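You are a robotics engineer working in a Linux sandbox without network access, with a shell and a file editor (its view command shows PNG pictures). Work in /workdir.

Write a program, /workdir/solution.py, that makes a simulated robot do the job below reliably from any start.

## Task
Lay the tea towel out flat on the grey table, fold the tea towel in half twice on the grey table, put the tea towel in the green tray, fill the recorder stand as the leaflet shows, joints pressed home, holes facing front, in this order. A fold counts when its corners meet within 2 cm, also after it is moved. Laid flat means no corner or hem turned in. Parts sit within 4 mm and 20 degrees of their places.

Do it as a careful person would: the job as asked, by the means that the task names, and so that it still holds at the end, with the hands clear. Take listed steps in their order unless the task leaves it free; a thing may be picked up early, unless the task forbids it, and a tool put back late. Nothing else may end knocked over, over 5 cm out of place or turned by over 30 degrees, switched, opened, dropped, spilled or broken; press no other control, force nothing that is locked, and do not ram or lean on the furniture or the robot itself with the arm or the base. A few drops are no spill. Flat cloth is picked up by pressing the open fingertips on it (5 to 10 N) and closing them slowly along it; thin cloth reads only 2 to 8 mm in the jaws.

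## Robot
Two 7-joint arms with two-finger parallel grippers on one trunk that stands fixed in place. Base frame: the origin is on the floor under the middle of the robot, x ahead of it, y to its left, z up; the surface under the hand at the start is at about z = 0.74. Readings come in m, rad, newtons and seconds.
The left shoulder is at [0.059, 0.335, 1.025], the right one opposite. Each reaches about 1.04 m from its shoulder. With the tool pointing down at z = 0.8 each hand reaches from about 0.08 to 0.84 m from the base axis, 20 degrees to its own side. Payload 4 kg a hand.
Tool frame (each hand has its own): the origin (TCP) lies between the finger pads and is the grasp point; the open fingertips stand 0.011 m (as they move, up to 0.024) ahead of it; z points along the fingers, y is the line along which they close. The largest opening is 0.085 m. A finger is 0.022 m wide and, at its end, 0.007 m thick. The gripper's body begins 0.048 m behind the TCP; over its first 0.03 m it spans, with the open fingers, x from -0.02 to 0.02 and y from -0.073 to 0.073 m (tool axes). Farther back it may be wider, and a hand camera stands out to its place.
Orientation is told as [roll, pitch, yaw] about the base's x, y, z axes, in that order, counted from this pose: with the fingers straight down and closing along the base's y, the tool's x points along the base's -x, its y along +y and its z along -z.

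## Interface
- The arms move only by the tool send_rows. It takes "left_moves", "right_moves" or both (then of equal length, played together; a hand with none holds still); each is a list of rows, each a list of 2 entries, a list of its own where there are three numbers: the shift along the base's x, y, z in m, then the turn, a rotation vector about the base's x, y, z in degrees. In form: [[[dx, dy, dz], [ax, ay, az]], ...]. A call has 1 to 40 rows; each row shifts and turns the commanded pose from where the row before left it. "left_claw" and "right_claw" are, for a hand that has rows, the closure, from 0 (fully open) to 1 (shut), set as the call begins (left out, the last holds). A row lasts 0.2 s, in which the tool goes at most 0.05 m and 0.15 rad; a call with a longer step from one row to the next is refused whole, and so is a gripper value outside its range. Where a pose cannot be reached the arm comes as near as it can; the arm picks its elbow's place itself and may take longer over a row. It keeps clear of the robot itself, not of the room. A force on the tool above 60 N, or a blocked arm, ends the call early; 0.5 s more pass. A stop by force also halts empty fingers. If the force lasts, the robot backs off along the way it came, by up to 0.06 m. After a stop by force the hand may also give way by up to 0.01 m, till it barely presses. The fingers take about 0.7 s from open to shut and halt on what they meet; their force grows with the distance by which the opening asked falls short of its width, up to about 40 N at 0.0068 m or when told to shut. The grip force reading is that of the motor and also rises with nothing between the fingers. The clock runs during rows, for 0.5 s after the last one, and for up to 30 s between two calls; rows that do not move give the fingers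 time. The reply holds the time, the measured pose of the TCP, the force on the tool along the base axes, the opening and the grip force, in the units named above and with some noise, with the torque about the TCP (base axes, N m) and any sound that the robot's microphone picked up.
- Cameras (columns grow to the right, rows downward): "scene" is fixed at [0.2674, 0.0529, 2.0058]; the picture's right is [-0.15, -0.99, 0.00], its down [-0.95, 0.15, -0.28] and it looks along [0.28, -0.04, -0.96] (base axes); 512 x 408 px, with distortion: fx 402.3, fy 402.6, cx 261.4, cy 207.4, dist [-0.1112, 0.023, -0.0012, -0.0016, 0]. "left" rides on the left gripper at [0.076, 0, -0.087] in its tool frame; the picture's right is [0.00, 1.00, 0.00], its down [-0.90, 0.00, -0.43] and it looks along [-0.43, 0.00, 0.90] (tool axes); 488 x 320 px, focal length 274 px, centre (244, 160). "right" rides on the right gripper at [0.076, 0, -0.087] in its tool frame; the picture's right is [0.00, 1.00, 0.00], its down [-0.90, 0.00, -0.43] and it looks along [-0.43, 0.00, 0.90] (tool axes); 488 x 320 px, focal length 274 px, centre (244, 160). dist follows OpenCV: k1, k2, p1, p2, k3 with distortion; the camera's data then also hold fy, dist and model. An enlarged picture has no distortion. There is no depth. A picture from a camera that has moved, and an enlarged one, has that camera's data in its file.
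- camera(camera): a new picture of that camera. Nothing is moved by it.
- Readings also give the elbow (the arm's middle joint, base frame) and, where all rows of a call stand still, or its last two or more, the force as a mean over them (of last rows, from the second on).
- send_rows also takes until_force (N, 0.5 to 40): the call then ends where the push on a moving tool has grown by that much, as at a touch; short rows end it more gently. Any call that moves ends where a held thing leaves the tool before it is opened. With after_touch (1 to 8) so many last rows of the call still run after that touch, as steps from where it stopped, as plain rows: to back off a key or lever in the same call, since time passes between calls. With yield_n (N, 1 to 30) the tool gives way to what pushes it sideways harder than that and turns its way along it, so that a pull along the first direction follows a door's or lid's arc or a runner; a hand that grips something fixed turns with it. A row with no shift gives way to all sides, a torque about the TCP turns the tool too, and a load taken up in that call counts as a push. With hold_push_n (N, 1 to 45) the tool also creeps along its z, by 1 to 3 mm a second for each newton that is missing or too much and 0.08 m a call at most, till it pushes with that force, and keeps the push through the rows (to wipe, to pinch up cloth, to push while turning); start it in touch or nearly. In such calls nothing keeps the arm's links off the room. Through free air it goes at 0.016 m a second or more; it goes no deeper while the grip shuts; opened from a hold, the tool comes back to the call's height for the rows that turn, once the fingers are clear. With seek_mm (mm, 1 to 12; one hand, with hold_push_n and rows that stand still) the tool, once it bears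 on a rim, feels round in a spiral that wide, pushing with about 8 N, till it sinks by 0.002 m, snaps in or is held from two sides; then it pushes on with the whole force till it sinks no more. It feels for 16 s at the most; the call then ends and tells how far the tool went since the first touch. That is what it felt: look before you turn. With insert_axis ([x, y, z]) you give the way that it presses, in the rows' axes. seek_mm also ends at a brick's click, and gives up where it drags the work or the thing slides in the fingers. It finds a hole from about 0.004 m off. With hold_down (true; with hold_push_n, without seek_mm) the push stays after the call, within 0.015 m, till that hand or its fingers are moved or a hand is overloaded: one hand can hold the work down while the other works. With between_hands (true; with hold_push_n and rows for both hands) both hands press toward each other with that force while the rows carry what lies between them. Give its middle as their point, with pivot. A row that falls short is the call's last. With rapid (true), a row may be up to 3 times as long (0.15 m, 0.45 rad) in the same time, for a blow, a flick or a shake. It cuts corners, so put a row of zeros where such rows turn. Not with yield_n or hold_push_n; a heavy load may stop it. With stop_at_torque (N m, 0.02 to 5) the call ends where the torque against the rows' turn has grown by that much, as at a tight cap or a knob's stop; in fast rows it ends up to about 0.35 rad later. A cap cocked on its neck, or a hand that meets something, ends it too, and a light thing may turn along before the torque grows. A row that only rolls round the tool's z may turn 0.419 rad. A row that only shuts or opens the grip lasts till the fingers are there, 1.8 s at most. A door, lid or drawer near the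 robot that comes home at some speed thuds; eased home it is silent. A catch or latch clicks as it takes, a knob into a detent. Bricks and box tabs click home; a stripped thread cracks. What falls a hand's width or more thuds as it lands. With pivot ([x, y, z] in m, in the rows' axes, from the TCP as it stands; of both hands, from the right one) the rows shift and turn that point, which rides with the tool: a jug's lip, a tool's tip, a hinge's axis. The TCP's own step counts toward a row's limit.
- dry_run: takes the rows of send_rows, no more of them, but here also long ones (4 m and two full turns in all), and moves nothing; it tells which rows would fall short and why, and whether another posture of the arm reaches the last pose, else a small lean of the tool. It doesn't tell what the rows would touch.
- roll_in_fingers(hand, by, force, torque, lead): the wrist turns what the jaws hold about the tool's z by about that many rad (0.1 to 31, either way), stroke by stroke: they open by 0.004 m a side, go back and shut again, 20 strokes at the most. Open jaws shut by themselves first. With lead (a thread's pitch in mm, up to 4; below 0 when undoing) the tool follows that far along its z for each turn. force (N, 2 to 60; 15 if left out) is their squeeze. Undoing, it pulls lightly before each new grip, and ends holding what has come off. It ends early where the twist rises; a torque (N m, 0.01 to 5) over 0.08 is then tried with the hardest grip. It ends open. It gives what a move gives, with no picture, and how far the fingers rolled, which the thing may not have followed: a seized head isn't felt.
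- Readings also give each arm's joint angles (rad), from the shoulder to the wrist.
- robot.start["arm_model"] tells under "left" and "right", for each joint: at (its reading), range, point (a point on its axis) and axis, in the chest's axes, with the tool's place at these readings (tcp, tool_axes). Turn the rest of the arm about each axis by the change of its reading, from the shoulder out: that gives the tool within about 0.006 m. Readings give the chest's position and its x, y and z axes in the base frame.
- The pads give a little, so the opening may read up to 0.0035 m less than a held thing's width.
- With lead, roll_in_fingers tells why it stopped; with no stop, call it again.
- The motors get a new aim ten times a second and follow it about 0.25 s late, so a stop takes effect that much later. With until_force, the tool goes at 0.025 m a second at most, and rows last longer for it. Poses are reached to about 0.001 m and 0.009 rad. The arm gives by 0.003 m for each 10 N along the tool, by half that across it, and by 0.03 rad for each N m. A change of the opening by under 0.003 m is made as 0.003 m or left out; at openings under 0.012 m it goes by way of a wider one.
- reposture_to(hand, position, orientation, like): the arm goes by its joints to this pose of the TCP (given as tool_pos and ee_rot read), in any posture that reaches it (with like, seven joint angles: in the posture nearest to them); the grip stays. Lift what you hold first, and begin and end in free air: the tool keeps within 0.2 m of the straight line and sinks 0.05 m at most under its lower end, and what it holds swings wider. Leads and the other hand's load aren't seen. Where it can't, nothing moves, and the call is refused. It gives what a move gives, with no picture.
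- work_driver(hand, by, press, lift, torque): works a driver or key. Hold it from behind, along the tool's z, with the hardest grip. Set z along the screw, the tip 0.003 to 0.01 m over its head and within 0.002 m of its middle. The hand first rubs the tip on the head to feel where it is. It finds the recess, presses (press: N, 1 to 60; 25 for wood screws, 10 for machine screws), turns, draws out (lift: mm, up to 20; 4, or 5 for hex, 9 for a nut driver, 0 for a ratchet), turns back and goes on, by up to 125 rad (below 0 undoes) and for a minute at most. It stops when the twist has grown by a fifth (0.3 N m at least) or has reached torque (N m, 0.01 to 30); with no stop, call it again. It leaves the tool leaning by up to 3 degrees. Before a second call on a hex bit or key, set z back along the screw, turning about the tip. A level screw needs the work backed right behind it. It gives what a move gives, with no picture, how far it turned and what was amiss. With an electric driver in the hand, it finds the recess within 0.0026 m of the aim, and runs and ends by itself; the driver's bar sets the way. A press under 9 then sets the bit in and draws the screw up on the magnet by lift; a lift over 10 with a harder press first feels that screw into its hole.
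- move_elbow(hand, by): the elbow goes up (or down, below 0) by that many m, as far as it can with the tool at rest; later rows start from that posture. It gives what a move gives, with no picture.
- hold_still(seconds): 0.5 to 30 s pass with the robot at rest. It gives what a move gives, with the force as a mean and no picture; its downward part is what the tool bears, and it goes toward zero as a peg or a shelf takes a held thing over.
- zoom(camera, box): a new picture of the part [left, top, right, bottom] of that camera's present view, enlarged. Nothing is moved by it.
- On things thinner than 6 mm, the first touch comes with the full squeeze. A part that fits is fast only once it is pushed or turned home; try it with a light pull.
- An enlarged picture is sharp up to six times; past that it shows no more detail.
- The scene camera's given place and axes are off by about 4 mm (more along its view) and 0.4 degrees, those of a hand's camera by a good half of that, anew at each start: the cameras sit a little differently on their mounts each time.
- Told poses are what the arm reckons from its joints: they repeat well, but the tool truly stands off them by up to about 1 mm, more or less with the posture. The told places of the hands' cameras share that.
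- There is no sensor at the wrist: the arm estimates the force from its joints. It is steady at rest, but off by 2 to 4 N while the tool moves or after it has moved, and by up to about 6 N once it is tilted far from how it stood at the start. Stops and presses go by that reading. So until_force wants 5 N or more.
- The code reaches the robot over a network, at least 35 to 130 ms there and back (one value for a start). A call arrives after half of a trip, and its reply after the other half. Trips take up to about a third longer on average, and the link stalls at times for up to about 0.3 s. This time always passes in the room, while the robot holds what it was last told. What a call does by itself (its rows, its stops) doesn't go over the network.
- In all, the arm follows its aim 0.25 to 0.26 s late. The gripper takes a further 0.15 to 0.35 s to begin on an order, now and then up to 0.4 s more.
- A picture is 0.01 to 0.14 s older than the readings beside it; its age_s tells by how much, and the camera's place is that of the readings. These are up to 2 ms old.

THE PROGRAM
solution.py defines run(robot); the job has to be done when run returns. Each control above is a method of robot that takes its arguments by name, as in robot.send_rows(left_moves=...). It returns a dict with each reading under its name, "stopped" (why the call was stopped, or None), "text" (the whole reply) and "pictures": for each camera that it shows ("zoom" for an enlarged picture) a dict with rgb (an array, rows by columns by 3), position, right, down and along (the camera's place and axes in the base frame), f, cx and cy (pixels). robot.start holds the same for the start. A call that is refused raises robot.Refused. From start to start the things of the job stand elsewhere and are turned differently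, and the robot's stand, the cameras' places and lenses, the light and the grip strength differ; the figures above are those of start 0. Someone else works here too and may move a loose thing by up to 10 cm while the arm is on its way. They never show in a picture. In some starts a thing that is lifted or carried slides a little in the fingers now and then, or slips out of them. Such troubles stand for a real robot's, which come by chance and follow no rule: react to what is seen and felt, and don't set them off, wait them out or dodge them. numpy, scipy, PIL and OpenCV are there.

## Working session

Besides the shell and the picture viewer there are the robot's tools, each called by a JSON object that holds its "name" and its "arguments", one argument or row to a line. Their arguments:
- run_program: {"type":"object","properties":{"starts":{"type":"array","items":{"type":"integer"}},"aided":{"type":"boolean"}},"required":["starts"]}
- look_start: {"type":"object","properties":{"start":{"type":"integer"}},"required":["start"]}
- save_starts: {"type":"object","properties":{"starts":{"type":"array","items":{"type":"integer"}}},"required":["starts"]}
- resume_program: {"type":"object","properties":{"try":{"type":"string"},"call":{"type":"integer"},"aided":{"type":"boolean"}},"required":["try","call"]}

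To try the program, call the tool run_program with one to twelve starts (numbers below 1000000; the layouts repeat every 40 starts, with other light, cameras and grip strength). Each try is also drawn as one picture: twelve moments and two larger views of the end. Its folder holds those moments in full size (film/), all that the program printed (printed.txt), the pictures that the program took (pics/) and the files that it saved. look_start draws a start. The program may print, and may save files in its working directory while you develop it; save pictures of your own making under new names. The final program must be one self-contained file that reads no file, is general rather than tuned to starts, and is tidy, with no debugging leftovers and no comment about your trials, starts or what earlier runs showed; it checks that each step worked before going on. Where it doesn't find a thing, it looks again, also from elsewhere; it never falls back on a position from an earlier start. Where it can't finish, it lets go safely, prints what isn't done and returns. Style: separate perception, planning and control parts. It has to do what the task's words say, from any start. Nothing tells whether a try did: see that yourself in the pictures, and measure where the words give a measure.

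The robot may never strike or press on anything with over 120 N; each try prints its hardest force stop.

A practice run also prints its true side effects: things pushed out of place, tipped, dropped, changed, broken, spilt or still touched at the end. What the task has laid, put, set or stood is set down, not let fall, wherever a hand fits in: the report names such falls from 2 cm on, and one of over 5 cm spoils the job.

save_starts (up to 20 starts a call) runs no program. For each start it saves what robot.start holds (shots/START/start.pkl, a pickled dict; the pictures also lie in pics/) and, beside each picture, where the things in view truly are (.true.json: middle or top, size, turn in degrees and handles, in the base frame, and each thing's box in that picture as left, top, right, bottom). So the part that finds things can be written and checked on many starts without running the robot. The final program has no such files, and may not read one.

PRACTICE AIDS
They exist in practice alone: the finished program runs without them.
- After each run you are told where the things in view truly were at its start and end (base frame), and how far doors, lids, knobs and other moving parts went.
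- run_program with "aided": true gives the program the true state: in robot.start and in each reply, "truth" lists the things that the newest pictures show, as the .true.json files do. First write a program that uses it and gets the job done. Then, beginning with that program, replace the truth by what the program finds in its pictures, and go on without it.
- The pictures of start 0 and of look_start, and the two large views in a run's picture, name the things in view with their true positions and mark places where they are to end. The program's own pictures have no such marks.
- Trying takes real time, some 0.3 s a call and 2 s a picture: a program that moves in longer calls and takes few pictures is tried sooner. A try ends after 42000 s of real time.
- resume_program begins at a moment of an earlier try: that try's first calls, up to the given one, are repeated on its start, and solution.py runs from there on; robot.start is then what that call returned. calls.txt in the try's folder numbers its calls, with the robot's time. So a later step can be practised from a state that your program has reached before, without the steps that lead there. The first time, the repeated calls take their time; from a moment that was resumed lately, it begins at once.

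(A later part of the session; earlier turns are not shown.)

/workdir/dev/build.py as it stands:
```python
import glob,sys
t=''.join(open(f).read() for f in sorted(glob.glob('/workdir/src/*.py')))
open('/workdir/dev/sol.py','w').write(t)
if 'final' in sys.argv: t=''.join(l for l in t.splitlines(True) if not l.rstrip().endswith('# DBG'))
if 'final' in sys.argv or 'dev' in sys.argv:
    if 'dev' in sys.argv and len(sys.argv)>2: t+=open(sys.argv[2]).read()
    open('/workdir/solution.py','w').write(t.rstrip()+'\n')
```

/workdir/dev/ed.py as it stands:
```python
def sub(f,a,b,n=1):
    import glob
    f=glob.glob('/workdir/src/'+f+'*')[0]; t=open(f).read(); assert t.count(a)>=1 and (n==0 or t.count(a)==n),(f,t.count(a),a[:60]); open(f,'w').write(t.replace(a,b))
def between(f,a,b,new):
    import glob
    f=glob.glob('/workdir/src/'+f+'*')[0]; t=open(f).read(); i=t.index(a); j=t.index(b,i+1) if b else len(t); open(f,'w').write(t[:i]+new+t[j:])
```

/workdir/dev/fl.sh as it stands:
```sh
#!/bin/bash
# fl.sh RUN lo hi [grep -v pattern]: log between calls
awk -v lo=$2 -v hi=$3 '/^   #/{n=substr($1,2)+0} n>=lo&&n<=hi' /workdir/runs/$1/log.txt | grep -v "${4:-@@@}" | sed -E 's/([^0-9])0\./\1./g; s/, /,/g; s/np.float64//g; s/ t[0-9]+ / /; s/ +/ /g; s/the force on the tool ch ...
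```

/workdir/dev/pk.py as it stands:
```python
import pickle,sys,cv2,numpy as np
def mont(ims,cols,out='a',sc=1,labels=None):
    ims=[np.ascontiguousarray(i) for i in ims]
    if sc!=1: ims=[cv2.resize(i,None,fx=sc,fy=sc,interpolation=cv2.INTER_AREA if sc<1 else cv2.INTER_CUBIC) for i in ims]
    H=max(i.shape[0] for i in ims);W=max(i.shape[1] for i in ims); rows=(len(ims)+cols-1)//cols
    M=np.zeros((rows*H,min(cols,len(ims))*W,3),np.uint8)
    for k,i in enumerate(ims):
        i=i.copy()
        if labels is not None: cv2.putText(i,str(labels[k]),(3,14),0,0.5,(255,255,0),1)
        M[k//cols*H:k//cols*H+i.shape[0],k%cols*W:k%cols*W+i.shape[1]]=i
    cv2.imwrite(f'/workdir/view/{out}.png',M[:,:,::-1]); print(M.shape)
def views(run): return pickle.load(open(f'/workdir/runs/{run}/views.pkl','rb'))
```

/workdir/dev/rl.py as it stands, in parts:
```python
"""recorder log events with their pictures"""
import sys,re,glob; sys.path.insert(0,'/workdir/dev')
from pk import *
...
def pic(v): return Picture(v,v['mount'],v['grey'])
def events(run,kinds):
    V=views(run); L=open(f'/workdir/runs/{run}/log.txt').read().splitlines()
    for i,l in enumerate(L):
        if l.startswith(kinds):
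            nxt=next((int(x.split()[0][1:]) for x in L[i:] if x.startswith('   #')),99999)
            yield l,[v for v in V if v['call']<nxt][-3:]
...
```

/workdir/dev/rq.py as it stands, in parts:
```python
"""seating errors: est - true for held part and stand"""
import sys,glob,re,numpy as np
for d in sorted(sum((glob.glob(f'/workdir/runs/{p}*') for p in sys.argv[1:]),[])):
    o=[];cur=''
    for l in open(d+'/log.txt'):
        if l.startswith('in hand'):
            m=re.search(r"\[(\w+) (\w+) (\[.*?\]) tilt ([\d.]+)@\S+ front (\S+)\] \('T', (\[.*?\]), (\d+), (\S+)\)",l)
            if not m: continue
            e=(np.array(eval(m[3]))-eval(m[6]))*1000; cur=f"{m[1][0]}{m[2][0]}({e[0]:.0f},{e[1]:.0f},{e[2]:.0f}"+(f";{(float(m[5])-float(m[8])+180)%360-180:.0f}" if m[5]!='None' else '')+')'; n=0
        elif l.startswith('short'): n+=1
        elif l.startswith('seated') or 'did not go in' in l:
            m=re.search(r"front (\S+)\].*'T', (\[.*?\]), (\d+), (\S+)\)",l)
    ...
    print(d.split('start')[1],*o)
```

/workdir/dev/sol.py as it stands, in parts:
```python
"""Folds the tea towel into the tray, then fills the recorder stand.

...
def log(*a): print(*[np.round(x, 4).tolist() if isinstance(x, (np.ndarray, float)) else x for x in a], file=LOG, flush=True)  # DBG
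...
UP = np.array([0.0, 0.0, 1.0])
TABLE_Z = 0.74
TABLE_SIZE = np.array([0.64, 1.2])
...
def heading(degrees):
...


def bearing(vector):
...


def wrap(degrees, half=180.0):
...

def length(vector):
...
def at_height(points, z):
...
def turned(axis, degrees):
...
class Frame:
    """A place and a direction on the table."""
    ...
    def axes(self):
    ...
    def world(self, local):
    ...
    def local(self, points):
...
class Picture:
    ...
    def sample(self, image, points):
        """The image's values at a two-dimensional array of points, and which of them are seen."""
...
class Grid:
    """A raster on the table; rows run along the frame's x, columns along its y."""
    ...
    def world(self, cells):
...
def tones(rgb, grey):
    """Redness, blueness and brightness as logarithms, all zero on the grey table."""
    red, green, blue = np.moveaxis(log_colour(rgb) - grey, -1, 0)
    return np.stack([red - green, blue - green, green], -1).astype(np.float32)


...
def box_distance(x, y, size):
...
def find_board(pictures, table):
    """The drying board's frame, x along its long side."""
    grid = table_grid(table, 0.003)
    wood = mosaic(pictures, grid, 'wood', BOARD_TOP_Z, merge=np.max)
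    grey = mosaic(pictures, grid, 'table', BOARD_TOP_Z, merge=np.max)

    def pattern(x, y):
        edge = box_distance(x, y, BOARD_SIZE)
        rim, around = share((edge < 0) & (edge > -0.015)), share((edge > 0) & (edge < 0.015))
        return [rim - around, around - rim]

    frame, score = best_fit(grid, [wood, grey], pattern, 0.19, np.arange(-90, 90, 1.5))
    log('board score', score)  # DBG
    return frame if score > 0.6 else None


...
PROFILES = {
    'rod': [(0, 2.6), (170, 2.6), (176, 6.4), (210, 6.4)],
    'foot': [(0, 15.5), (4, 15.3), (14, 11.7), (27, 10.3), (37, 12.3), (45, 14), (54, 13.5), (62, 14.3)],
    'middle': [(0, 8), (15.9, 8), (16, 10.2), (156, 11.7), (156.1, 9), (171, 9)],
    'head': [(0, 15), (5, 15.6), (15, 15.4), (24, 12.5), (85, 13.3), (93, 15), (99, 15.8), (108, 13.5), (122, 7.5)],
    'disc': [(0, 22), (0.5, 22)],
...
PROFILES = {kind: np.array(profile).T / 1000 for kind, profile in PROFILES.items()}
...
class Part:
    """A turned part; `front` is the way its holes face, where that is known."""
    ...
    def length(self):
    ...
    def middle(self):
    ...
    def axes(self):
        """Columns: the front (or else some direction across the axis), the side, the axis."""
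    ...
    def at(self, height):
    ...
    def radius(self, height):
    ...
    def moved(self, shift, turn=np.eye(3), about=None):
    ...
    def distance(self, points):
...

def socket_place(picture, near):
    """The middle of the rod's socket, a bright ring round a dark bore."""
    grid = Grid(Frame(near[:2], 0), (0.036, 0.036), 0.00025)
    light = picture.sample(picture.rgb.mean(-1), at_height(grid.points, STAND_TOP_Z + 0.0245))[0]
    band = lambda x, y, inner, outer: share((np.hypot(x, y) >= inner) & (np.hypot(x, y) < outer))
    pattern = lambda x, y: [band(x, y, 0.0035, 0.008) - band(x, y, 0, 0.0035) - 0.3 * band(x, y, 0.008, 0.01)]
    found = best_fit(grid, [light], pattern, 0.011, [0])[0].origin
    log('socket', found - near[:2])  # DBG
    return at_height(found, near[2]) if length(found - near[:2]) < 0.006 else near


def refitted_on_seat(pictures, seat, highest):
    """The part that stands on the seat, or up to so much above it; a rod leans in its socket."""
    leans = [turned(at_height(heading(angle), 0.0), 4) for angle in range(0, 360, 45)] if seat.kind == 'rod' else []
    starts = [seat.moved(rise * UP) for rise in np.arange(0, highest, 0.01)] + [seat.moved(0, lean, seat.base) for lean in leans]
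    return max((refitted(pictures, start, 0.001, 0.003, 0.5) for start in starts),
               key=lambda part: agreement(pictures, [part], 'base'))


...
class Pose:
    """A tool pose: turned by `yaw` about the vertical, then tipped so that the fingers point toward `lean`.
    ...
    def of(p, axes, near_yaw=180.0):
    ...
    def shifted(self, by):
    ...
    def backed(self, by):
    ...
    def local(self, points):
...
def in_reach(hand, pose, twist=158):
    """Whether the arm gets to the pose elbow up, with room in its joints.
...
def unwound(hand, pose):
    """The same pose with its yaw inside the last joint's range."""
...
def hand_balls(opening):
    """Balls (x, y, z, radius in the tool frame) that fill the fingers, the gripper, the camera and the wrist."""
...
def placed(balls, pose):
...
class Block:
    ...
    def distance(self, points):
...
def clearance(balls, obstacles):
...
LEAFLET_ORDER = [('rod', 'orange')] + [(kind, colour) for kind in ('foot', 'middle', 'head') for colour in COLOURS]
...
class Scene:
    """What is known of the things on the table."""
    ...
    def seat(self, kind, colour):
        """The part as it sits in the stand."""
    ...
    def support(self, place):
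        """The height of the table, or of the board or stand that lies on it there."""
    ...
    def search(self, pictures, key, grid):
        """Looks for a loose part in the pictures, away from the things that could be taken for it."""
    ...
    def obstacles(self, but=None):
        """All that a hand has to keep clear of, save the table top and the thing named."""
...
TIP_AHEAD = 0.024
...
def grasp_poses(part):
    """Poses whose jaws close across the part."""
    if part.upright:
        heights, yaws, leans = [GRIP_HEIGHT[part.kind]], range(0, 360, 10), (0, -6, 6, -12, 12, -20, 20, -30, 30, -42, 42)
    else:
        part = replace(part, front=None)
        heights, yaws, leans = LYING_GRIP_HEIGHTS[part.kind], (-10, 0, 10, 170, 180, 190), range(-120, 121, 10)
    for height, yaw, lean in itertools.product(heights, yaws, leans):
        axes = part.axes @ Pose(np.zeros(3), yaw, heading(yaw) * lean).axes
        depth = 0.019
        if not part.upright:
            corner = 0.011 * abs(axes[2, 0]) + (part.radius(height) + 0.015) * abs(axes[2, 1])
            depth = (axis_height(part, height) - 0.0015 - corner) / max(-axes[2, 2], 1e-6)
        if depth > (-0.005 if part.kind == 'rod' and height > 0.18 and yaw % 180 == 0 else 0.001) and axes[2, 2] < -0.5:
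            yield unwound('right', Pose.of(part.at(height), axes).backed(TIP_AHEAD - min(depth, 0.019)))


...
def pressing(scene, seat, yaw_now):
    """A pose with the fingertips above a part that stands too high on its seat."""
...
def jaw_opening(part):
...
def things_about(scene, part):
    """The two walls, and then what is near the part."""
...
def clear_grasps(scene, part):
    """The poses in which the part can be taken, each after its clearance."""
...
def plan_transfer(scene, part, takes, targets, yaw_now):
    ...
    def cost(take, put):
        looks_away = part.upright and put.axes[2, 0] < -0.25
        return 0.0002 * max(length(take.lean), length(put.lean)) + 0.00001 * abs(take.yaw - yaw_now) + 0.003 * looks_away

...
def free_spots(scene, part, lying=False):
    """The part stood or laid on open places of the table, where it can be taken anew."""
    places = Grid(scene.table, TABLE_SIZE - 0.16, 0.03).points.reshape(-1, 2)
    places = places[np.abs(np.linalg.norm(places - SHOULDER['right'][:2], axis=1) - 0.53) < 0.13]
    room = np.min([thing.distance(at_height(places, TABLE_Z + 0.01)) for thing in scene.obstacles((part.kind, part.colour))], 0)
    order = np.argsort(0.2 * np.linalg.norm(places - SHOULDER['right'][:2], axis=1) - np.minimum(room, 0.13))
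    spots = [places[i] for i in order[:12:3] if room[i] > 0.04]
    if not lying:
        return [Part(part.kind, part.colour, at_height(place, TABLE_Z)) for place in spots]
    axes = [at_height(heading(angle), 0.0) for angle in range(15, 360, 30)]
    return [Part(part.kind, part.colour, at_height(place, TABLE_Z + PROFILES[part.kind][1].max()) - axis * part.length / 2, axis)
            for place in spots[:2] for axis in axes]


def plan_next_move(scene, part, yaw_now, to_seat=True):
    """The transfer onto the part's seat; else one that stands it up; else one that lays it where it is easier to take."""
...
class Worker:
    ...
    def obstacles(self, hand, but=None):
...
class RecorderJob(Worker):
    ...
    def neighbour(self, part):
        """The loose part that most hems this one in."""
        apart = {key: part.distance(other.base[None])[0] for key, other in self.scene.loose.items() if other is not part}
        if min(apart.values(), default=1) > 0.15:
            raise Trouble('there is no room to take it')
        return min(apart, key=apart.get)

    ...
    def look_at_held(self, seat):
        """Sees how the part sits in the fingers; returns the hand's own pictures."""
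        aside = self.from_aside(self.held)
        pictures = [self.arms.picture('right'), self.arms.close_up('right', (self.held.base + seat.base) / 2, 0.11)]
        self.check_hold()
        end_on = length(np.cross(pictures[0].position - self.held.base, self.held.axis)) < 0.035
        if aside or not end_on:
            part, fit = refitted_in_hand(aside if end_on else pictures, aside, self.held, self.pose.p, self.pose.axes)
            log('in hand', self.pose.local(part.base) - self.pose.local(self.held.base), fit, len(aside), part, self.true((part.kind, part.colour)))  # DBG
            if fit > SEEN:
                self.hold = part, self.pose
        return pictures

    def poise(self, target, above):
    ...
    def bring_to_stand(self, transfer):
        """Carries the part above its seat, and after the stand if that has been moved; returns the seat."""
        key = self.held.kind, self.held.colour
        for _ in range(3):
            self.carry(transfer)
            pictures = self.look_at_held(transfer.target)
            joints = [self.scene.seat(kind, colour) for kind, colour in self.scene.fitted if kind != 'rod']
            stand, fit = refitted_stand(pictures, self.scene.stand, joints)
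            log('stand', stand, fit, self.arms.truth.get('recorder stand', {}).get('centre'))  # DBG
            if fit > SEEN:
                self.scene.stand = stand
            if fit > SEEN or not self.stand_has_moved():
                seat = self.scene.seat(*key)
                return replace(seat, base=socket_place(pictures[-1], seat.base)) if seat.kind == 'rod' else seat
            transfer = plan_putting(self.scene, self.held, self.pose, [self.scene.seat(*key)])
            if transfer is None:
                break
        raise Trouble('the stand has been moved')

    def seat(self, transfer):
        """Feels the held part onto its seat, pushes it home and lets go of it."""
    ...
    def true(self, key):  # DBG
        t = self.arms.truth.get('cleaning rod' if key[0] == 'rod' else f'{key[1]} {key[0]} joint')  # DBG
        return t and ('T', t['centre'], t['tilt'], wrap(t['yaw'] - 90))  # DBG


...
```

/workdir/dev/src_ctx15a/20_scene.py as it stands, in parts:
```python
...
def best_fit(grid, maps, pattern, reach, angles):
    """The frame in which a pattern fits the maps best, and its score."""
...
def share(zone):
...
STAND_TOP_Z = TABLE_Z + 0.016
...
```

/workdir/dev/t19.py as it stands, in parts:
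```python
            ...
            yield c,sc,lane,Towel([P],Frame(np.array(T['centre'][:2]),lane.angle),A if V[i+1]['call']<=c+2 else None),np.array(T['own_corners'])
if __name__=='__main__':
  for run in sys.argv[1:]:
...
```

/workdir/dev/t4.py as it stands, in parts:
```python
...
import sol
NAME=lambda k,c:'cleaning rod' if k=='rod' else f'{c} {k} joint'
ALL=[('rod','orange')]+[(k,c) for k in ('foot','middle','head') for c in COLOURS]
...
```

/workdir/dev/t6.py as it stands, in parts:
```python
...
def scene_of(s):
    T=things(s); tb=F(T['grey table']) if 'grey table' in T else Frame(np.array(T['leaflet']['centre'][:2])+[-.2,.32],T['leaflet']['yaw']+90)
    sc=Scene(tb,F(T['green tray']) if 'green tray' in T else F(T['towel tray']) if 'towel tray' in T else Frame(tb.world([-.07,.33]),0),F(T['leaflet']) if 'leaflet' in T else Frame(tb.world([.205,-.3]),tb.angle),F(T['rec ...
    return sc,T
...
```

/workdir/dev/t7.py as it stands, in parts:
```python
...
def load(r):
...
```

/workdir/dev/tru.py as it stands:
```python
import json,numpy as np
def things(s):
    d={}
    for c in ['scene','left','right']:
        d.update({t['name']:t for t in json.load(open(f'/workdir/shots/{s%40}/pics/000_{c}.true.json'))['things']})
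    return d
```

```bash
cd /workdir/dev && cat > t33.py <<'E'
"""offline recorder planning on all layouts, with random drops"""
import sys,time,glob; sys.path.insert(0,'/workdir/dev')
import sol; from sol import *
from tru import things
sol.log=lambda *a:None
def scene_of(s):
    T=things(s); F=lambda n:Frame(np.array((T[n].get('centre') or T[n]['top'])[:2]),T[n]['yaw']+90)
    st=[f for f in glob.glob('/workdir/runs/09*/state.pkl') if int(f.split('start')[1].split('/')[0])%40==s]
    if st: sc=Scene(*[Frame(*f) for f in pickle.load(open(st[-1],'rb'))[2]])
    else:
        if 'grey table' not in T: return None
        tb=F('grey table'); sc=Scene(tb,F('towel tray'),F('leaflet') if 'leaflet' in T else Frame(tb.world([.2,-.345]),tb.angle),F('recorder stand'),F('drying board'))
    for k,c in LEAFLET_ORDER:
        t=T.get('cleaning rod' if k=='rod' else f'{c} {k} joint')
        if not t: continue
        ax=UP if t['tilt']<30 else at_height(heading(t['yaw']),0.); p=Part(k,c,np.zeros(3),ax); p.base=np.array(t['centre'])-ax*p.length/2
        if p.upright and k!='rod': p.front=at_height(heading(t['yaw']-90),0.)
        sc.loose[k,c]=p
    return sc
def solve(sc,key,rng):
    o=''
    for _ in range(10):
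        p=sc.loose[key]; tr=plan_next_move(sc,p,180)
        if tr is None:
            apart={k:p.distance(q.base[None])[0] for k,q in sc.loose.items() if q is not p}
            if min(apart.values(),default=1)>.15: return o+'X'
            p=sc.loose[min(apart,key=apart.get)]; tr=plan_next_move(sc,p,180,to_seat=False); o+='n'
            if tr is None: return o+'X'
        if tr.seats: return o+('.' if tr.put.axes[2,0]>-.25 else ',')
        o+='u' if tr.target.upright else 'l'
        sc.loose[p.kind,p.colour]=replace(tr.target,front=at_height(heading(rng.uniform(0,360)),0.) if tr.target.upright and p.kind!='rod' else None)
    return o+'X'
def drop(sc,key,rng):
    p=sc.loose[key]; seat=sc.seat(*key)
    while True:
        c=p.base[:2]+rng.uniform(.2,1)*(seat.base-p.base)[:2]+rng.normal(0,.04,2); ax=at_height(heading(rng.uniform(0,360)),0.)
        z=max(sc.support(c+t*ax[:2]*p.length) for t in (-.3,0,.3))
        q=Part(*key,at_height(c,z+PROFILES[key[0]][1].max())-ax*p.length/2,ax); h=np.linspace(0,q.length,20)
        if clearance(np.c_[q.at(h),q.radius(h)],sc.obstacles(key))>-.001 and box_distance(*sc.table.local(c),TABLE_SIZE)<-.02: sc.loose[key]=q; return q
if __name__=='__main__':
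  mode=sys.argv[1]
  for s in range(int(sys.argv[2]),int(sys.argv[3])):
    sc=scene_of(s); rng=np.random.default_rng(s); t=time.time()
    if sc is None: continue
    o=[]; bad=LEAFLET_ORDER[0 if mode=='rod' else rng.integers(1,10)]
    for key in LEAFLET_ORDER:
        if key in sc.loose:
            if mode=='all': o.append(solve(sc,key,rng))
            elif key==bad: q=drop(sc,key,rng); o.append(key[0]+':'+solve(sc,key,rng)); o+=[str(sc.stand.local(q.middle).round(3)),'%.0f'%wrap(bearing(q.axis)-sc.stand.angle),'z%.3f'%q.base[2]]*('X' in o[-1]); break
            sc.loose.pop(key)
        sc.fitted.append(key)
        if mode=='all':
            try: assert pressing(sc,sc.seat(*key),180)
            except (Trouble,AssertionError): o[-1]+='P'
    print(s,''.join(o) if mode=='all' else ' '.join(o),'%.0fs'%(time.time()-t),end=' | ',flush=True)
E
(python t33.py all 0 20 > /tmp/a1 2>&1 & python t33.py all 20 40 > /tmp/a2 2>&1; wait); cat /tmp/a1 /tmp/a2; echo; (timeout 400 python t33.py rod 0 20 > /tmp/a1 2>&1 & timeout 400 python t33.py rod 20 40 > /tmp/a2 2>&1; wait); cat /tmp/a1 /tmp/a2
```

```text
0 .......... 5s | 1 .......... 4s | 2 .......... 4s | 3 .......... 4s | Traceback (most recent call last):
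  File "/workdir/dev/t33.py", line 43, in <module>
    sc=scene_of(s); rng=np.random.default_rng(s); t=time.time()
  File "/workdir/dev/t33.py", line 12, in scene_of
    tb=F('grey table'); sc=Scene(tb,F('towel tray'),F('leaflet') if 'leaflet' in T else Frame(tb.world([.2,-.345]),tb.angle),F('recorder stand'),F('drying board'))
                                    ~^^^^^^^^^^^^^^
  File "/workdir/dev/t33.py", line 7, in <lambda>
    T=things(s); F=lambda n:Frame(np.array((T[n].get('centre') or T[n]['top'])[:2]),T[n]['yaw']+90)
                                            ~^^^
KeyError: 'towel tray'
20 ......... 3s | 21 .......... 4s | 22 .......lu... 7s | 23 ......... 4s | 24 .......... 3s | 25 ......... 3s | 26 .......... 4s | 28 .......... 4s | 29 .......nunununununununununuX.. 13s | 30 .......... 4s | 31 .......... 4s | 32 .......... 4s | 33 .......... 4s | 34 .......... 4s | 35 .......... 4s | 36 ..lu........ 6s | 37 .......lu... 7s | 38 .......... 4s | 39 ........lu.. 11s | 
0 rod:nul, 5s | 1 rod:, 0s | 2 rod:l, 1s | 3 rod:nunul, 3s | Traceback (most recent call last):
  File "/workdir/dev/t33.py", line 43, in <module>
    sc=scene_of(s); rng=np.random.default_rng(s); t=time.time()
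  File "/workdir/dev/t33.py", line 12, in scene_of
    tb=F('grey table'); sc=Scene(tb,F('towel tray'),F('leaflet') if 'leaflet' in T else Frame(tb.world([.2,-.345]),tb.angle),F('recorder stand'),F('drying board'))
                                    ~^^^^^^^^^^^^^^
  File "/workdir/dev/t33.py", line 7, in <lambda>
    T=things(s); F=lambda n:Frame(np.array((T[n].get('centre') or T[n]['top'])[:2]),T[n]['yaw']+90)
                                            ~^^^
KeyError: 'towel tray'
20 rod:l, 1s | 21 rod:l, 1s | 22 rod:l, 2s | 23  0s | 24 rod:l, 2s | 25 rod:l. 2s | 26 rod:l. 1s | 28 rod:l, 1s | 29 rod:l. 4s | 30 rod:nununul, 4s | 31 rod:l. 1s | 32 rod:l, 1s | 33 rod:, 0s | 34 rod:nunununul, 8s | 35 rod:l, 1s | 36 rod:l. 2s | 37 rod:l, 1s | 38 rod:, 0s | 39 rod:l, 1s | 
```

```bash
cd /workdir && sed -n 31,53p src/20_scene.py; python - <<'E'
import sys; sys.path.insert(0,'dev')
from ed import *
from tru import things
print(things(37)['blue head joint']['yaw'],things(29)['blue head joint'])
between('40',"def socket_place","def refitted_on_seat",'''def socket_place(pictures, near):
    """The middle of the rod's socket, a bright ring round a dark bore, from the first picture that shows it."""
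    grid = Grid(Frame(near[:2], 0), (0.036, 0.036), 0.00025)
    band = lambda x, y, inner, outer: share((np.hypot(x, y) >= inner) & (np.hypot(x, y) < outer))
    pattern = lambda x, y: [band(x, y, 0.0035, 0.008) - 0.7 * band(x, y, 0, 0.0035) - 0.3 * band(x, y, 0.008, 0.01)]
    for picture in pictures:
        light, seen = picture.sample(picture.rgb.mean(-1), at_height(grid.points, STAND_TOP_Z + 0.0245))
        found, score = best_fit(grid, [light * seen / (light.max() + 1)], pattern, 0.011, [0])
        log('socket', found.origin - near[:2], score)  # DBG
        if score > 0.4 and length(found.origin - near[:2]) < 0.006:
            return at_height(found.origin, near[2])
    return near


''')
sub('90','"""Sees how the part sits in the fingers; returns the hand\'s own pictures."""','"""Sees how the part sits in the fingers; returns the hand\'s own pictures and those from aside."""')
sub('90',"""                self.hold = part, self.pose
        return pictures
""","""                self.hold = part, self.pose
        return pictures, aside
""")
sub('90',"pictures = self.look_at_held(transfer.target)","pictures, aside = self.look_at_held(transfer.target)")
sub('90',"socket_place(pictures[-1], seat.base)","socket_place(pictures[1:] + aside, seat.base)")
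sub('65',"looks_away = part.upright and put.axes[2, 0] < -0.25","looks_away = part.upright and put.axes[2, 0] < -0.25")
E
python dev/build.py; cat > dev/t34.py <<'E'
from rl import *
for d in sorted(glob.glob('/workdir/runs/095*')):
    run=d.split('/')[-1]; print(run[9:],end=' ')
    sol.log=lambda *a:print((1000*a[1]).round(1),round(a[2],2),end=' ')
    for l,vs in events(run,('stand F',)):
        m=re.search(r"array\((\[.*?\])\), angle=np.float64\((.*?)\)\) (\S+) (\[.*\])",l); st=Frame(np.array(eval(m[1])),float(m[2]))
        for v in (vs[2],vs[0]): socket_place([pic(v)],at_height(st.world([.112,0]),STAND_TOP_Z))
        break
    print()
E
cd dev; python t34.py
```

```text
def scores(grid, maps, pattern, reach, angle):
    """How well a pattern, turned by angle, fits the maps at each cell.

    pattern(x, y) gives one array of weights for each map.
    """
    patch = Grid(Frame(np.zeros(2), grid.frame.angle), [2 * reach // grid.step // 2 * 2 * grid.step + grid.step] * 2,
                 grid.step)
    weights = pattern(*np.moveaxis(Frame(np.zeros(2), angle).local(patch.points), -1, 0))
    return sum(cv2.filter2D(m, -1, w.astype(np.float32), borderType=cv2.BORDER_CONSTANT)
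               for m, w in zip(maps, weights))


def best_fit(grid, maps, pattern, reach, angles):
    """The frame in which a pattern fits the maps best, and its score."""
    best = (-np.inf, None)
    for angle in angles:
        score = scores(grid, maps, pattern, reach, angle)
        cell = np.unravel_index(np.argmax(score), score.shape)
        if score[cell] > best[0]:
            best = (float(score[cell]), Frame(grid.world(cell), float(angle)))
    return best[1], best[0]


-161.0 {'name': 'blue head joint', 'centre': [0.438, -0.253, 0.766], 'size': [0.032, 0.032, 0.122], 'yaw': -115.0, 'tilt': 90, 'foot_top_z': [0.75, 0.782], 'box': [214, 47, 305, 83]}
120 [-0.4 -0.4] 0.67 [ 0.6 -1.4] 0.24 
122 [ 0.1 -0.1] 0.67 [1.1 0.1] 0.29 
123 [-0.4 -0.1] 0.65 [0.1 1.1] 0.3 
125 [-0.1  0.1] 0.66 [-0.9 -1.4] 0.26 
128 [ 0.1 -0.4] 0.65 [-1.6  0.9] 0.21 
133 [-0.4 -0.4] 0.64 [1.4 0.6] 0.3 
137 [-0.9  3.4] 0.39 [1.6 3.6] 0.23 
140 [-0.1 -1.6] 0.68 [ 0.4 -0.6] 0.24 
150 [-0.1  0.1] 0.66 [ 0.1 -0.1] 0.41 
152 [10.1 10.4] 0.09 [-10.4 -10.4] 0.09 
154 [-2.6  0.4] 0.41 [ 11.6 -10.6] 0.21 
157 [-0.4 -0.1] 0.67 [-0.9 -3.4] 0.27 
```

```bash
cd /workdir && python - <<'E'
import sys; sys.path.insert(0,'dev')
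from ed import *
between('40',"def socket_place","def refitted_on_seat",'''def socket_place(picture, near):
    """The middle of the rod's socket, a bright ring round a dark bore, if the picture shows it."""
    grid = Grid(Frame(near[:2], 0), (0.036, 0.036), 0.00025)
    light, seen = picture.sample(picture.rgb.mean(-1), at_height(grid.points, STAND_TOP_Z + 0.0245))
    band = lambda x, y, inner, outer: share((np.hypot(x, y) >= inner) & (np.hypot(x, y) < outer))
    pattern = lambda x, y: [band(x, y, 0.0035, 0.008) - 0.7 * band(x, y, 0, 0.0035) - 0.3 * band(x, y, 0.008, 0.01)]
    found, score = best_fit(grid, [light * seen / (light.max() + 1)], pattern, 0.011, [0])
    log('socket', found.origin - near[:2], score)  # DBG
    return at_height(found.origin, near[2]) if score > 0.52 else near


''')
sub('90','"""Sees how the part sits in the fingers; returns the hand\'s own pictures and those from aside."""','"""Sees how the part sits in the fingers; returns the hand\'s own pictures."""')
sub('90',"        return pictures, aside\n","        return pictures\n")
sub('90',"pictures, aside = self.look_at_held(transfer.target)","pictures = self.look_at_held(transfer.target)")
sub('90',"socket_place(pictures[1:] + aside, seat.base)","socket_place(pictures[-1], seat.base)")
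sub('90',"if min(apart.values(), default=1) > 0.15:","if min(apart.values(), default=1) > 0.12:")
E
python dev/build.py; cd dev; sed -i "s/if 'grey table' not in T: return None/if not {'grey table','recorder stand','drying board'}<=set(T): return None\n        T.setdefault('towel tray',dict(top=[.6,.35],yaw=-90))/" t33.py
cat > /tmp/t.py <<'E'
import sys; sys.path.insert(0,'/workdir/dev')
from t33 import *
for a in (0,90,180,270):
    sc=scene_of(29); k=('head','blue'); p=sc.loose[k]; sc.loose[k]=p.moved(0,turned(UP,a))
    for key in LEAFLET_ORDER[:7]: sc.loose.pop(key,0); sc.fitted.append(key)
    print(a,sc.board.local(p.middle).round(3),round(bearing(sc.loose[k].axis)-sc.board.angle),solve(sc,k,np.random.default_rng(0)))
E
python /tmp/t.py & python t33.py all 4 20; wait; echo;  (timeout 400 python t33.py j 0 20 > /tmp/a1 2>&1 & timeout 400 python t33.py j 20 40 > /tmp/a2 2>&1; wait); cat /tmp/a1 /tmp/a2
```

```text
4 .......... 4s | 5 .......... 4s | 6 .......... 4s | 7 .......... 4s | 8 .......... 4s | 9 .......... 4s | 10 .......... 4s | 11 .......... 4s | 12 .......... 4s | 0 [-0.094 -0.022] -105 nunununununununununuX
90 [-0.094 -0.022] -15 u.
180 [-0.094 -0.022] 75 nunununununununununuX
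270 [-0.094 -0.022] 165 nunununununununununuX
13 .......lu... 7s | 14 .......lu... 7s | 15 .......... 4s | 17 .......... 4s | 18 .......... 5s | 19 .......lu... 8s | 
0 head:lu. 2s | 1 middle:lu. 4s | 2 head:lu. 3s | 3 head:u. 1s | 4 head:lu. 4s | 5 head:lu. 5s | 6 middle:lu. 4s | 7 head:lu. 4s | 8 head:lu. 6s | 9 middle:lu. 3s | 10 head:nulu. 6s | 11 foot:lu. 7s | 12 middle:lu. 3s | 13 head:lu. 4s | 14 foot:lu. 6s | 15 head:lu. 4s | 17 head:lu. 6s | 18 head:X [-0.051 -0.067] -7 z0.756 0s | 19 middle:u. 1s | 20 head:lu. 4s | 21 foot:lu. 3s | 22 head:lu. 4s | 23 foot:lu. 7s | 24 middle:lu. 3s | 25 middle:u. 1s | 26 head:nuX [-0.075 -0.053] 176 z0.756 1s | 28 middle:lu. 5s | 29 head:lu. 3s | 30 foot:u. 1s | 31 middle:u. 1s | 32 head:lu. 5s | 33 head:lu. 4s | 34 foot:lu. 6s | 35 foot:nunulu. 18s | 36 middle:lu. 3s | 37 foot:u. 2s | 38 foot:lu. 4s | 39 head:lu. 3s | 
```

```bash
cd /workdir/dev; cat > /tmp/t.py <<'E'
import sys; sys.path.insert(0,'/workdir/dev')
from t33 import *
def why(sc,k):
    p=sc.loose[k]; balls,th=hand_balls(jaw_opening(p)),things_about(sc,p); G=list(grasp_poses(p)); T=clear_grasps(sc,p)
    print(p,len(G),len(T),'reach',sum(in_reach('right',g) for g in G),[(round(r,4),t) for r,t in sorted(T,key=lambda a:-a[0])[:2]])
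    B=[(min((clearance(np.concatenate([placed(balls,g.shifted(UP*r)) for r in (0,.025,.05,.075)]),[x]),getattr(x,'kind','blk')+getattr(x,'colour','')) for x in th),g) for g in G if in_reach('right',g)]
    print(sorted(B,key=lambda b:-b[0][0])[:2]); print([s.middle[:2].round(2) for s in free_spots(sc,p)])
sc=scene_of(29); k=('head','blue')
for key in LEAFLET_ORDER[:7]: sc.loose.pop(key,0); sc.fitted.append(key)
why(sc,k); print(sc.stand,sc.board)
for s in (18,26):
    sc=scene_of(s); rng=np.random.default_rng(s); bad=LEAFLET_ORDER[rng.integers(1,10)]
    for key in LEAFLET_ORDER:
        if key==bad: drop(sc,key,rng); why(sc,key); break
        sc.loose.pop(key,0); sc.fitted.append(key)
E
python /tmp/t.py; ls ../runs | grep "start29\|start69\|start109"
```

```text
[blue head [0.438, -0.253, 0.766] tilt 90.0@-115 front None] 162 22 reach 102 [(0.0038, <[0.4468, -0.2272, 0.7824] y63 l22@-89>), (0.0038, <[0.4468, -0.2272, 0.7824] y243 l22@-89>)]
[((0.003815152848124285, 'blk'), <[0.4468, -0.2272, 0.7824] y63 l22@-89>), ((0.003815152848124174, 'blk'), <[0.4468, -0.2272, 0.7824] y243 l22@-89>)]
[array([ 0.47, -0.43]), array([0.41, 0.09]), array([ 0.47, -0.4 ]), array([0.41, 0.15])]
Frame(origin=array([ 0.588, -0.085]), angle=-5.0) Frame(origin=array([ 0.534, -0.248]), angle=-10.0)
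[cream head [0.5301, -0.3853, 0.7558] tilt 90.0@-11 front None] 162 0 reach 51 []
[((-0.0038313317141342347, 'blk'), <[0.5117, -0.3846, 0.7715] y170 l14@125>), ((-0.003834208114619781, 'blk'), <[0.509, -0.3838, 0.7699] y169 l10@79>)]
[array([ 0.42, -0.15]), array([ 0.45, -0.12]), array([ 0.45, -0.09]), array([ 0.45, -0.06])]
[red head [0.5172, -0.3157, 0.7558] tilt 90.0@-160 front None] 162 0 reach 52 []
[((-0.0037710857313147904, 'blk'), <[0.5019, -0.3243, 0.7724] y202 l31@-177>), ((-0.003984267336315291, 'blk'), <[0.547, -0.3082, 0.7722] y202 l31@-177>)]
[array([ 0.42, -0.11]), array([ 0.42, -0.05]), array([ 0.42, -0.02]), array([0.42, 0.01])]
```

```bash
cd /workdir && python - <<'E'
import sys; sys.path.insert(0,'dev')
from ed import *
sub('65',"""            yield unwound('right', Pose.of(part.at(height), axes).backed(TIP_AHEAD - min(depth, 0.019)))
""","""            for depth in (depth, 0.003) if not part.upright and lean in (-90, 90) and depth > 0.006 else (depth,):
                yield unwound('right', Pose.of(part.at(height), axes).backed(TIP_AHEAD - min(depth, 0.019)))
""")
sub('65',"""    room = np.min([thing.distance(at_height(places, TABLE_Z + 0.01)) for thing in scene.obstacles((part.kind, part.colour))], 0)
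""","""    room = np.array([thing.distance(at_height(places, TABLE_Z + 0.01)) for thing in scene.obstacles((part.kind, part.colour))])
    room = np.minimum(room[:2].min(0) - 0.13, room[2:].min(0))
""")
E
python dev/build.py; cd dev; sed -i 's/default=1)>.15/default=1)>.12/' t33.py
cat > /tmp/t.py <<'E'
import sys; sys.path.insert(0,'/workdir/dev')
from t33 import *
for s in (13,14,19,22,29,36,37,39):
  for a in (0,180):
    sc=scene_of(s); k=next(k for k,p in sc.loose.items() if not p.upright); p=sc.loose[k]; sc.loose[k]=p.moved(0,turned(UP,a))
    for key in LEAFLET_ORDER[:LEAFLET_ORDER.index(k)]: sc.loose.pop(key,0); sc.fitted.append(key)
    print(s,a,solve(sc,k,np.random.default_rng(0)),end=' | ')
E
python /tmp/t.py > /tmp/a1 & python t33.py j 14 34; wait; echo; cat /tmp/a1
```

```text
14 foot:lu. 7s | 15 head:lu. 5s | 17 head:lu. 7s | 18 head:X [-0.051 -0.067] -7 z0.756 0s | 19 middle:u. 1s | 20 head:lu. 5s | 21 foot:lu. 3s | 22 head:lu. 4s | 23 foot:lu. 8s | 24 middle:lu. 3s | 25 middle:u. 1s | 26 head:nuX [-0.075 -0.053] 176 z0.756 1s | 28 middle:lu. 5s | 29 head:lu. 4s | 30 foot:u. 1s | 31 middle:u. 1s | 32 head:lu. 6s | 33 head:lu. 4s | 
13 0 lu. | 13 180 lu. | 14 0 lu. | 14 180 lu. | 19 0 lu. | 19 180 u. | 22 0 lu. | 22 180 lu. | 29 0 lu. | 29 180 lu. | 36 0 lu. | 36 180 lu. | 37 0 lu. | 37 180 lu. | 39 0 lu. | 39 180 lu. | 
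```

```bash
cd /workdir; cat dev/sv.py; python dev/sv.py 6 095_start140:30:75 095_start137:60:215; grep "^HEM" runs/095_start140/log.txt | head -7
```

```text
"""sv.py cols RUN:first:last ... : top views (lane frame) of the SEE pictures, with true corners"""
import sys; sys.path.insert(0,'/workdir/dev')
from pk import *
from sol import *
ims=[];labs=[]
for a in sys.argv[2:]:
    run,lo,hi=a.split(':'); V=views(run); L=open(f'/workdir/runs/{run}/log.txt').read().splitlines()
    fr=pickle.load(open(sorted(__import__('glob').glob('/workdir/runs/*_'+run.split('_')[1]+'/state.pkl'))[-1],'rb'))[2]; sc=Scene(*[Frame(*f) for f in fr[:5]]); lane=towel_lane(sc)
    for k,l in enumerate(L):
        if l.strip().startswith('#'): n=int(l.split()[0][1:])
        if l.startswith('SEE') and int(lo)<=n<=int(hi):
            v=next(v for v in V if v['call']==n+1); P=Picture(v,v['mount'],v['grey']); s=.0018
            X,Y=np.meshgrid(np.arange(.5,-.04,-s),np.arange(.22,-.21,-s),indexing='ij'); px=P.pixels(at_height(lane.world(np.stack([X,Y],-1)),CLOTH_Z)).astype(np.float32)
            im=cv2.remap(v['rgb'],px[...,0],px[...,1],cv2.INTER_CUBIC)
            for i,c in enumerate(v['truth'].get('tea towel',{}).get('own_corners',[])):
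                x,y=lane.local(c); p=(int((.22-y)/s),int((.5-x)/s)); cv2.circle(im,p,2,(255,0,0),-1); cv2.putText(im,'%d:%d'%(i,1000*c[2]-740),(p[0]-14,p[1]+(14 if i<2 else -6)),0,.35,(0,0,160),1)
            act=next((x.split()[2:] for x in L[k+1:k+18] if x.startswith('HEM ->')),'')
            ims.append(im); labs.append(run.split('start')[1]+'#%d'%n)
mont(ims,int(sys.argv[1]),sc=1,labels=labs)
(900, 1434, 3)
HEM -1 left -0.1 x 0.22 63 [(-22, 0.5), (89, 0.3)] off [27, 110]
HEM 1 True 3.5 x 0.34 30 [(-71, 0.9), (115, 0.6)] off [3, 6]
HEM -> 1 shifted
HEM -1 left -0.4 x 0.3 104 [(27, 0.8), (133, 0.3)] off [3, 2]
HEM 1 True 3.7 x 0.38 34 [(-66, 0.8), (128, 0.8)] off [2, 2]
HEM -> 1 shifted
HEM 1 True 3.6 x 0.38 35 [(-66, 0.8), (127, 0.8)] off [2, 3]
```

View /workdir/view/a.png

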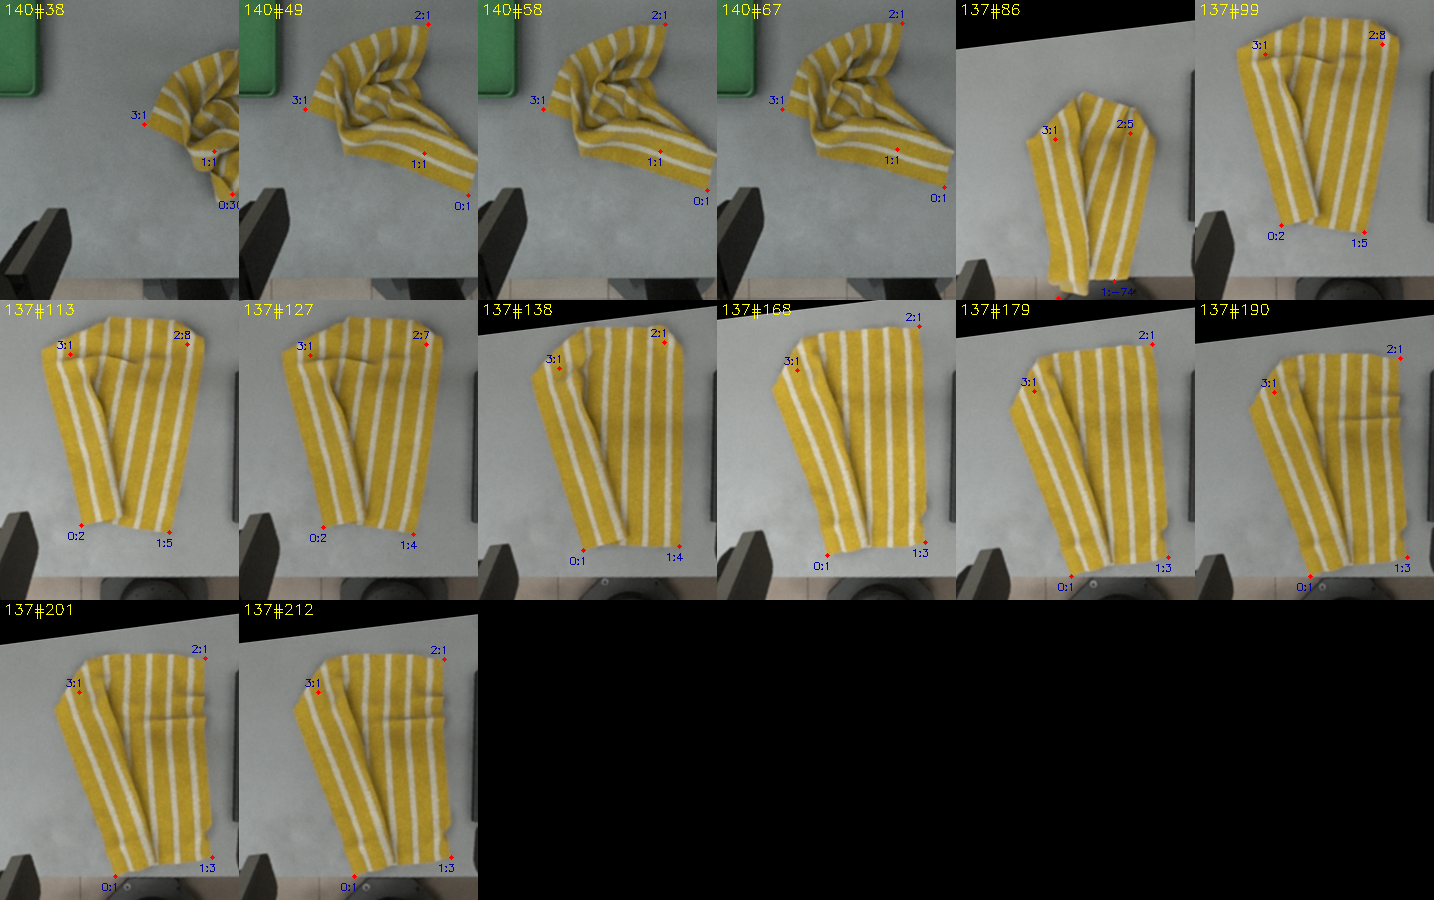

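```bash
cd /workdir && python dev/sv.py 7 095_start133:110:440 | tail -1; grep "^HEM\|^SEE" runs/095_start137/log.txt | sed -n '12,28p' | grep -v SEE | cut -c1-90;  grep "^SEE" runs/095_start133/log.txt | tail -17 | cut -c5-80 | sed 's/0\././g'
```

```text
(900, 1673, 3)
HEM -> 1 laid
HEM -1 right -0.7 x 0.12 -54 [(238, 0.1), (29, 0.7)] off [54, 23]
HEM 1 True 3.1 x 0.25 0 [(235, 0.7), (114, 0.4)] off [52, 49]
HEM -> 1 drawn
HEM -1 right 0.9 x 0.09 -5 [(-41, 0.7), (28, 0.8)] off [1, 1]
HEM 1 right 1.1 x 0.42 3 [(225, 0.6), (119, 0.5)] off [54, 32]
HEM -> -1 left
HEM -1 right 1.0 x 0.09 -5 [(-40, 0.8), (27, 0.8)] off [1, 0]
HEM 1 right 1.2 x 0.42 3 [(223, 0.7), (119, 0.5)] off [53, 31]
HEM -> -1 right
HEM -1 right 1.0 x 0.09 -4 [(-40, 0.8), (26, 0.8)] off [0, 2]
HEM 1 right 1.1 x 0.42 4 [(227, 0.7), (120, 0.5)] off [54, 32]
HEM -> -1 pulled
area .1132 sides [.2936, .3847, .2898, .3924] fault .0259 skew .0125
area .1104 sides [.2876, .372, .2902, .3958] fault .0259 skew .0381
area .109 sides [.2914, .3795, .2925, .371] fault .0333 skew .0116
area .1132 sides [.2934, .3825, .2904, .397] fault .0291 skew .0122
area .1142 sides [.2911, .3842, .2951, .3973] fault .0276 skew .0158
area .1141 sides [.2929, .3885, .2951, .3889] fault .03 skew .0093
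area .114 sides [.2928, .3883, .2952, .3887] fault .03 skew .01
area .1143 sides [.2928, .3891, .2959, .3889] fault .0297 skew .011
area .1141 sides [.2925, .3888, .2957, .3888] fault .0298 skew .0113
area .1073 sides [.2811, .3714, .2994, .3753] fault .0425 skew .0263
area .1095 sides [.2766, .3804, .2964, .3919] fault .0418 skew .0338
area .1101 sides [.2826, .3723, .295, .3988] fault .0395 skew .0356
area .1143 sides [.2925, .3874, .2937, .3946] fault .0266 skew .0126
area .115 sides [.2934, .3888, .2938, .3951] fault .0255 skew .0137
area .1135 sides [.2922, .3892, .2918, .3905] fault .032 skew .0064
area .1135 sides [.2922, .3889, .2918, .3909] fault .0315 skew .0068
area .1135 sides [.2924, .3889, .2918, .3909] fault .0319 skew .0067
```

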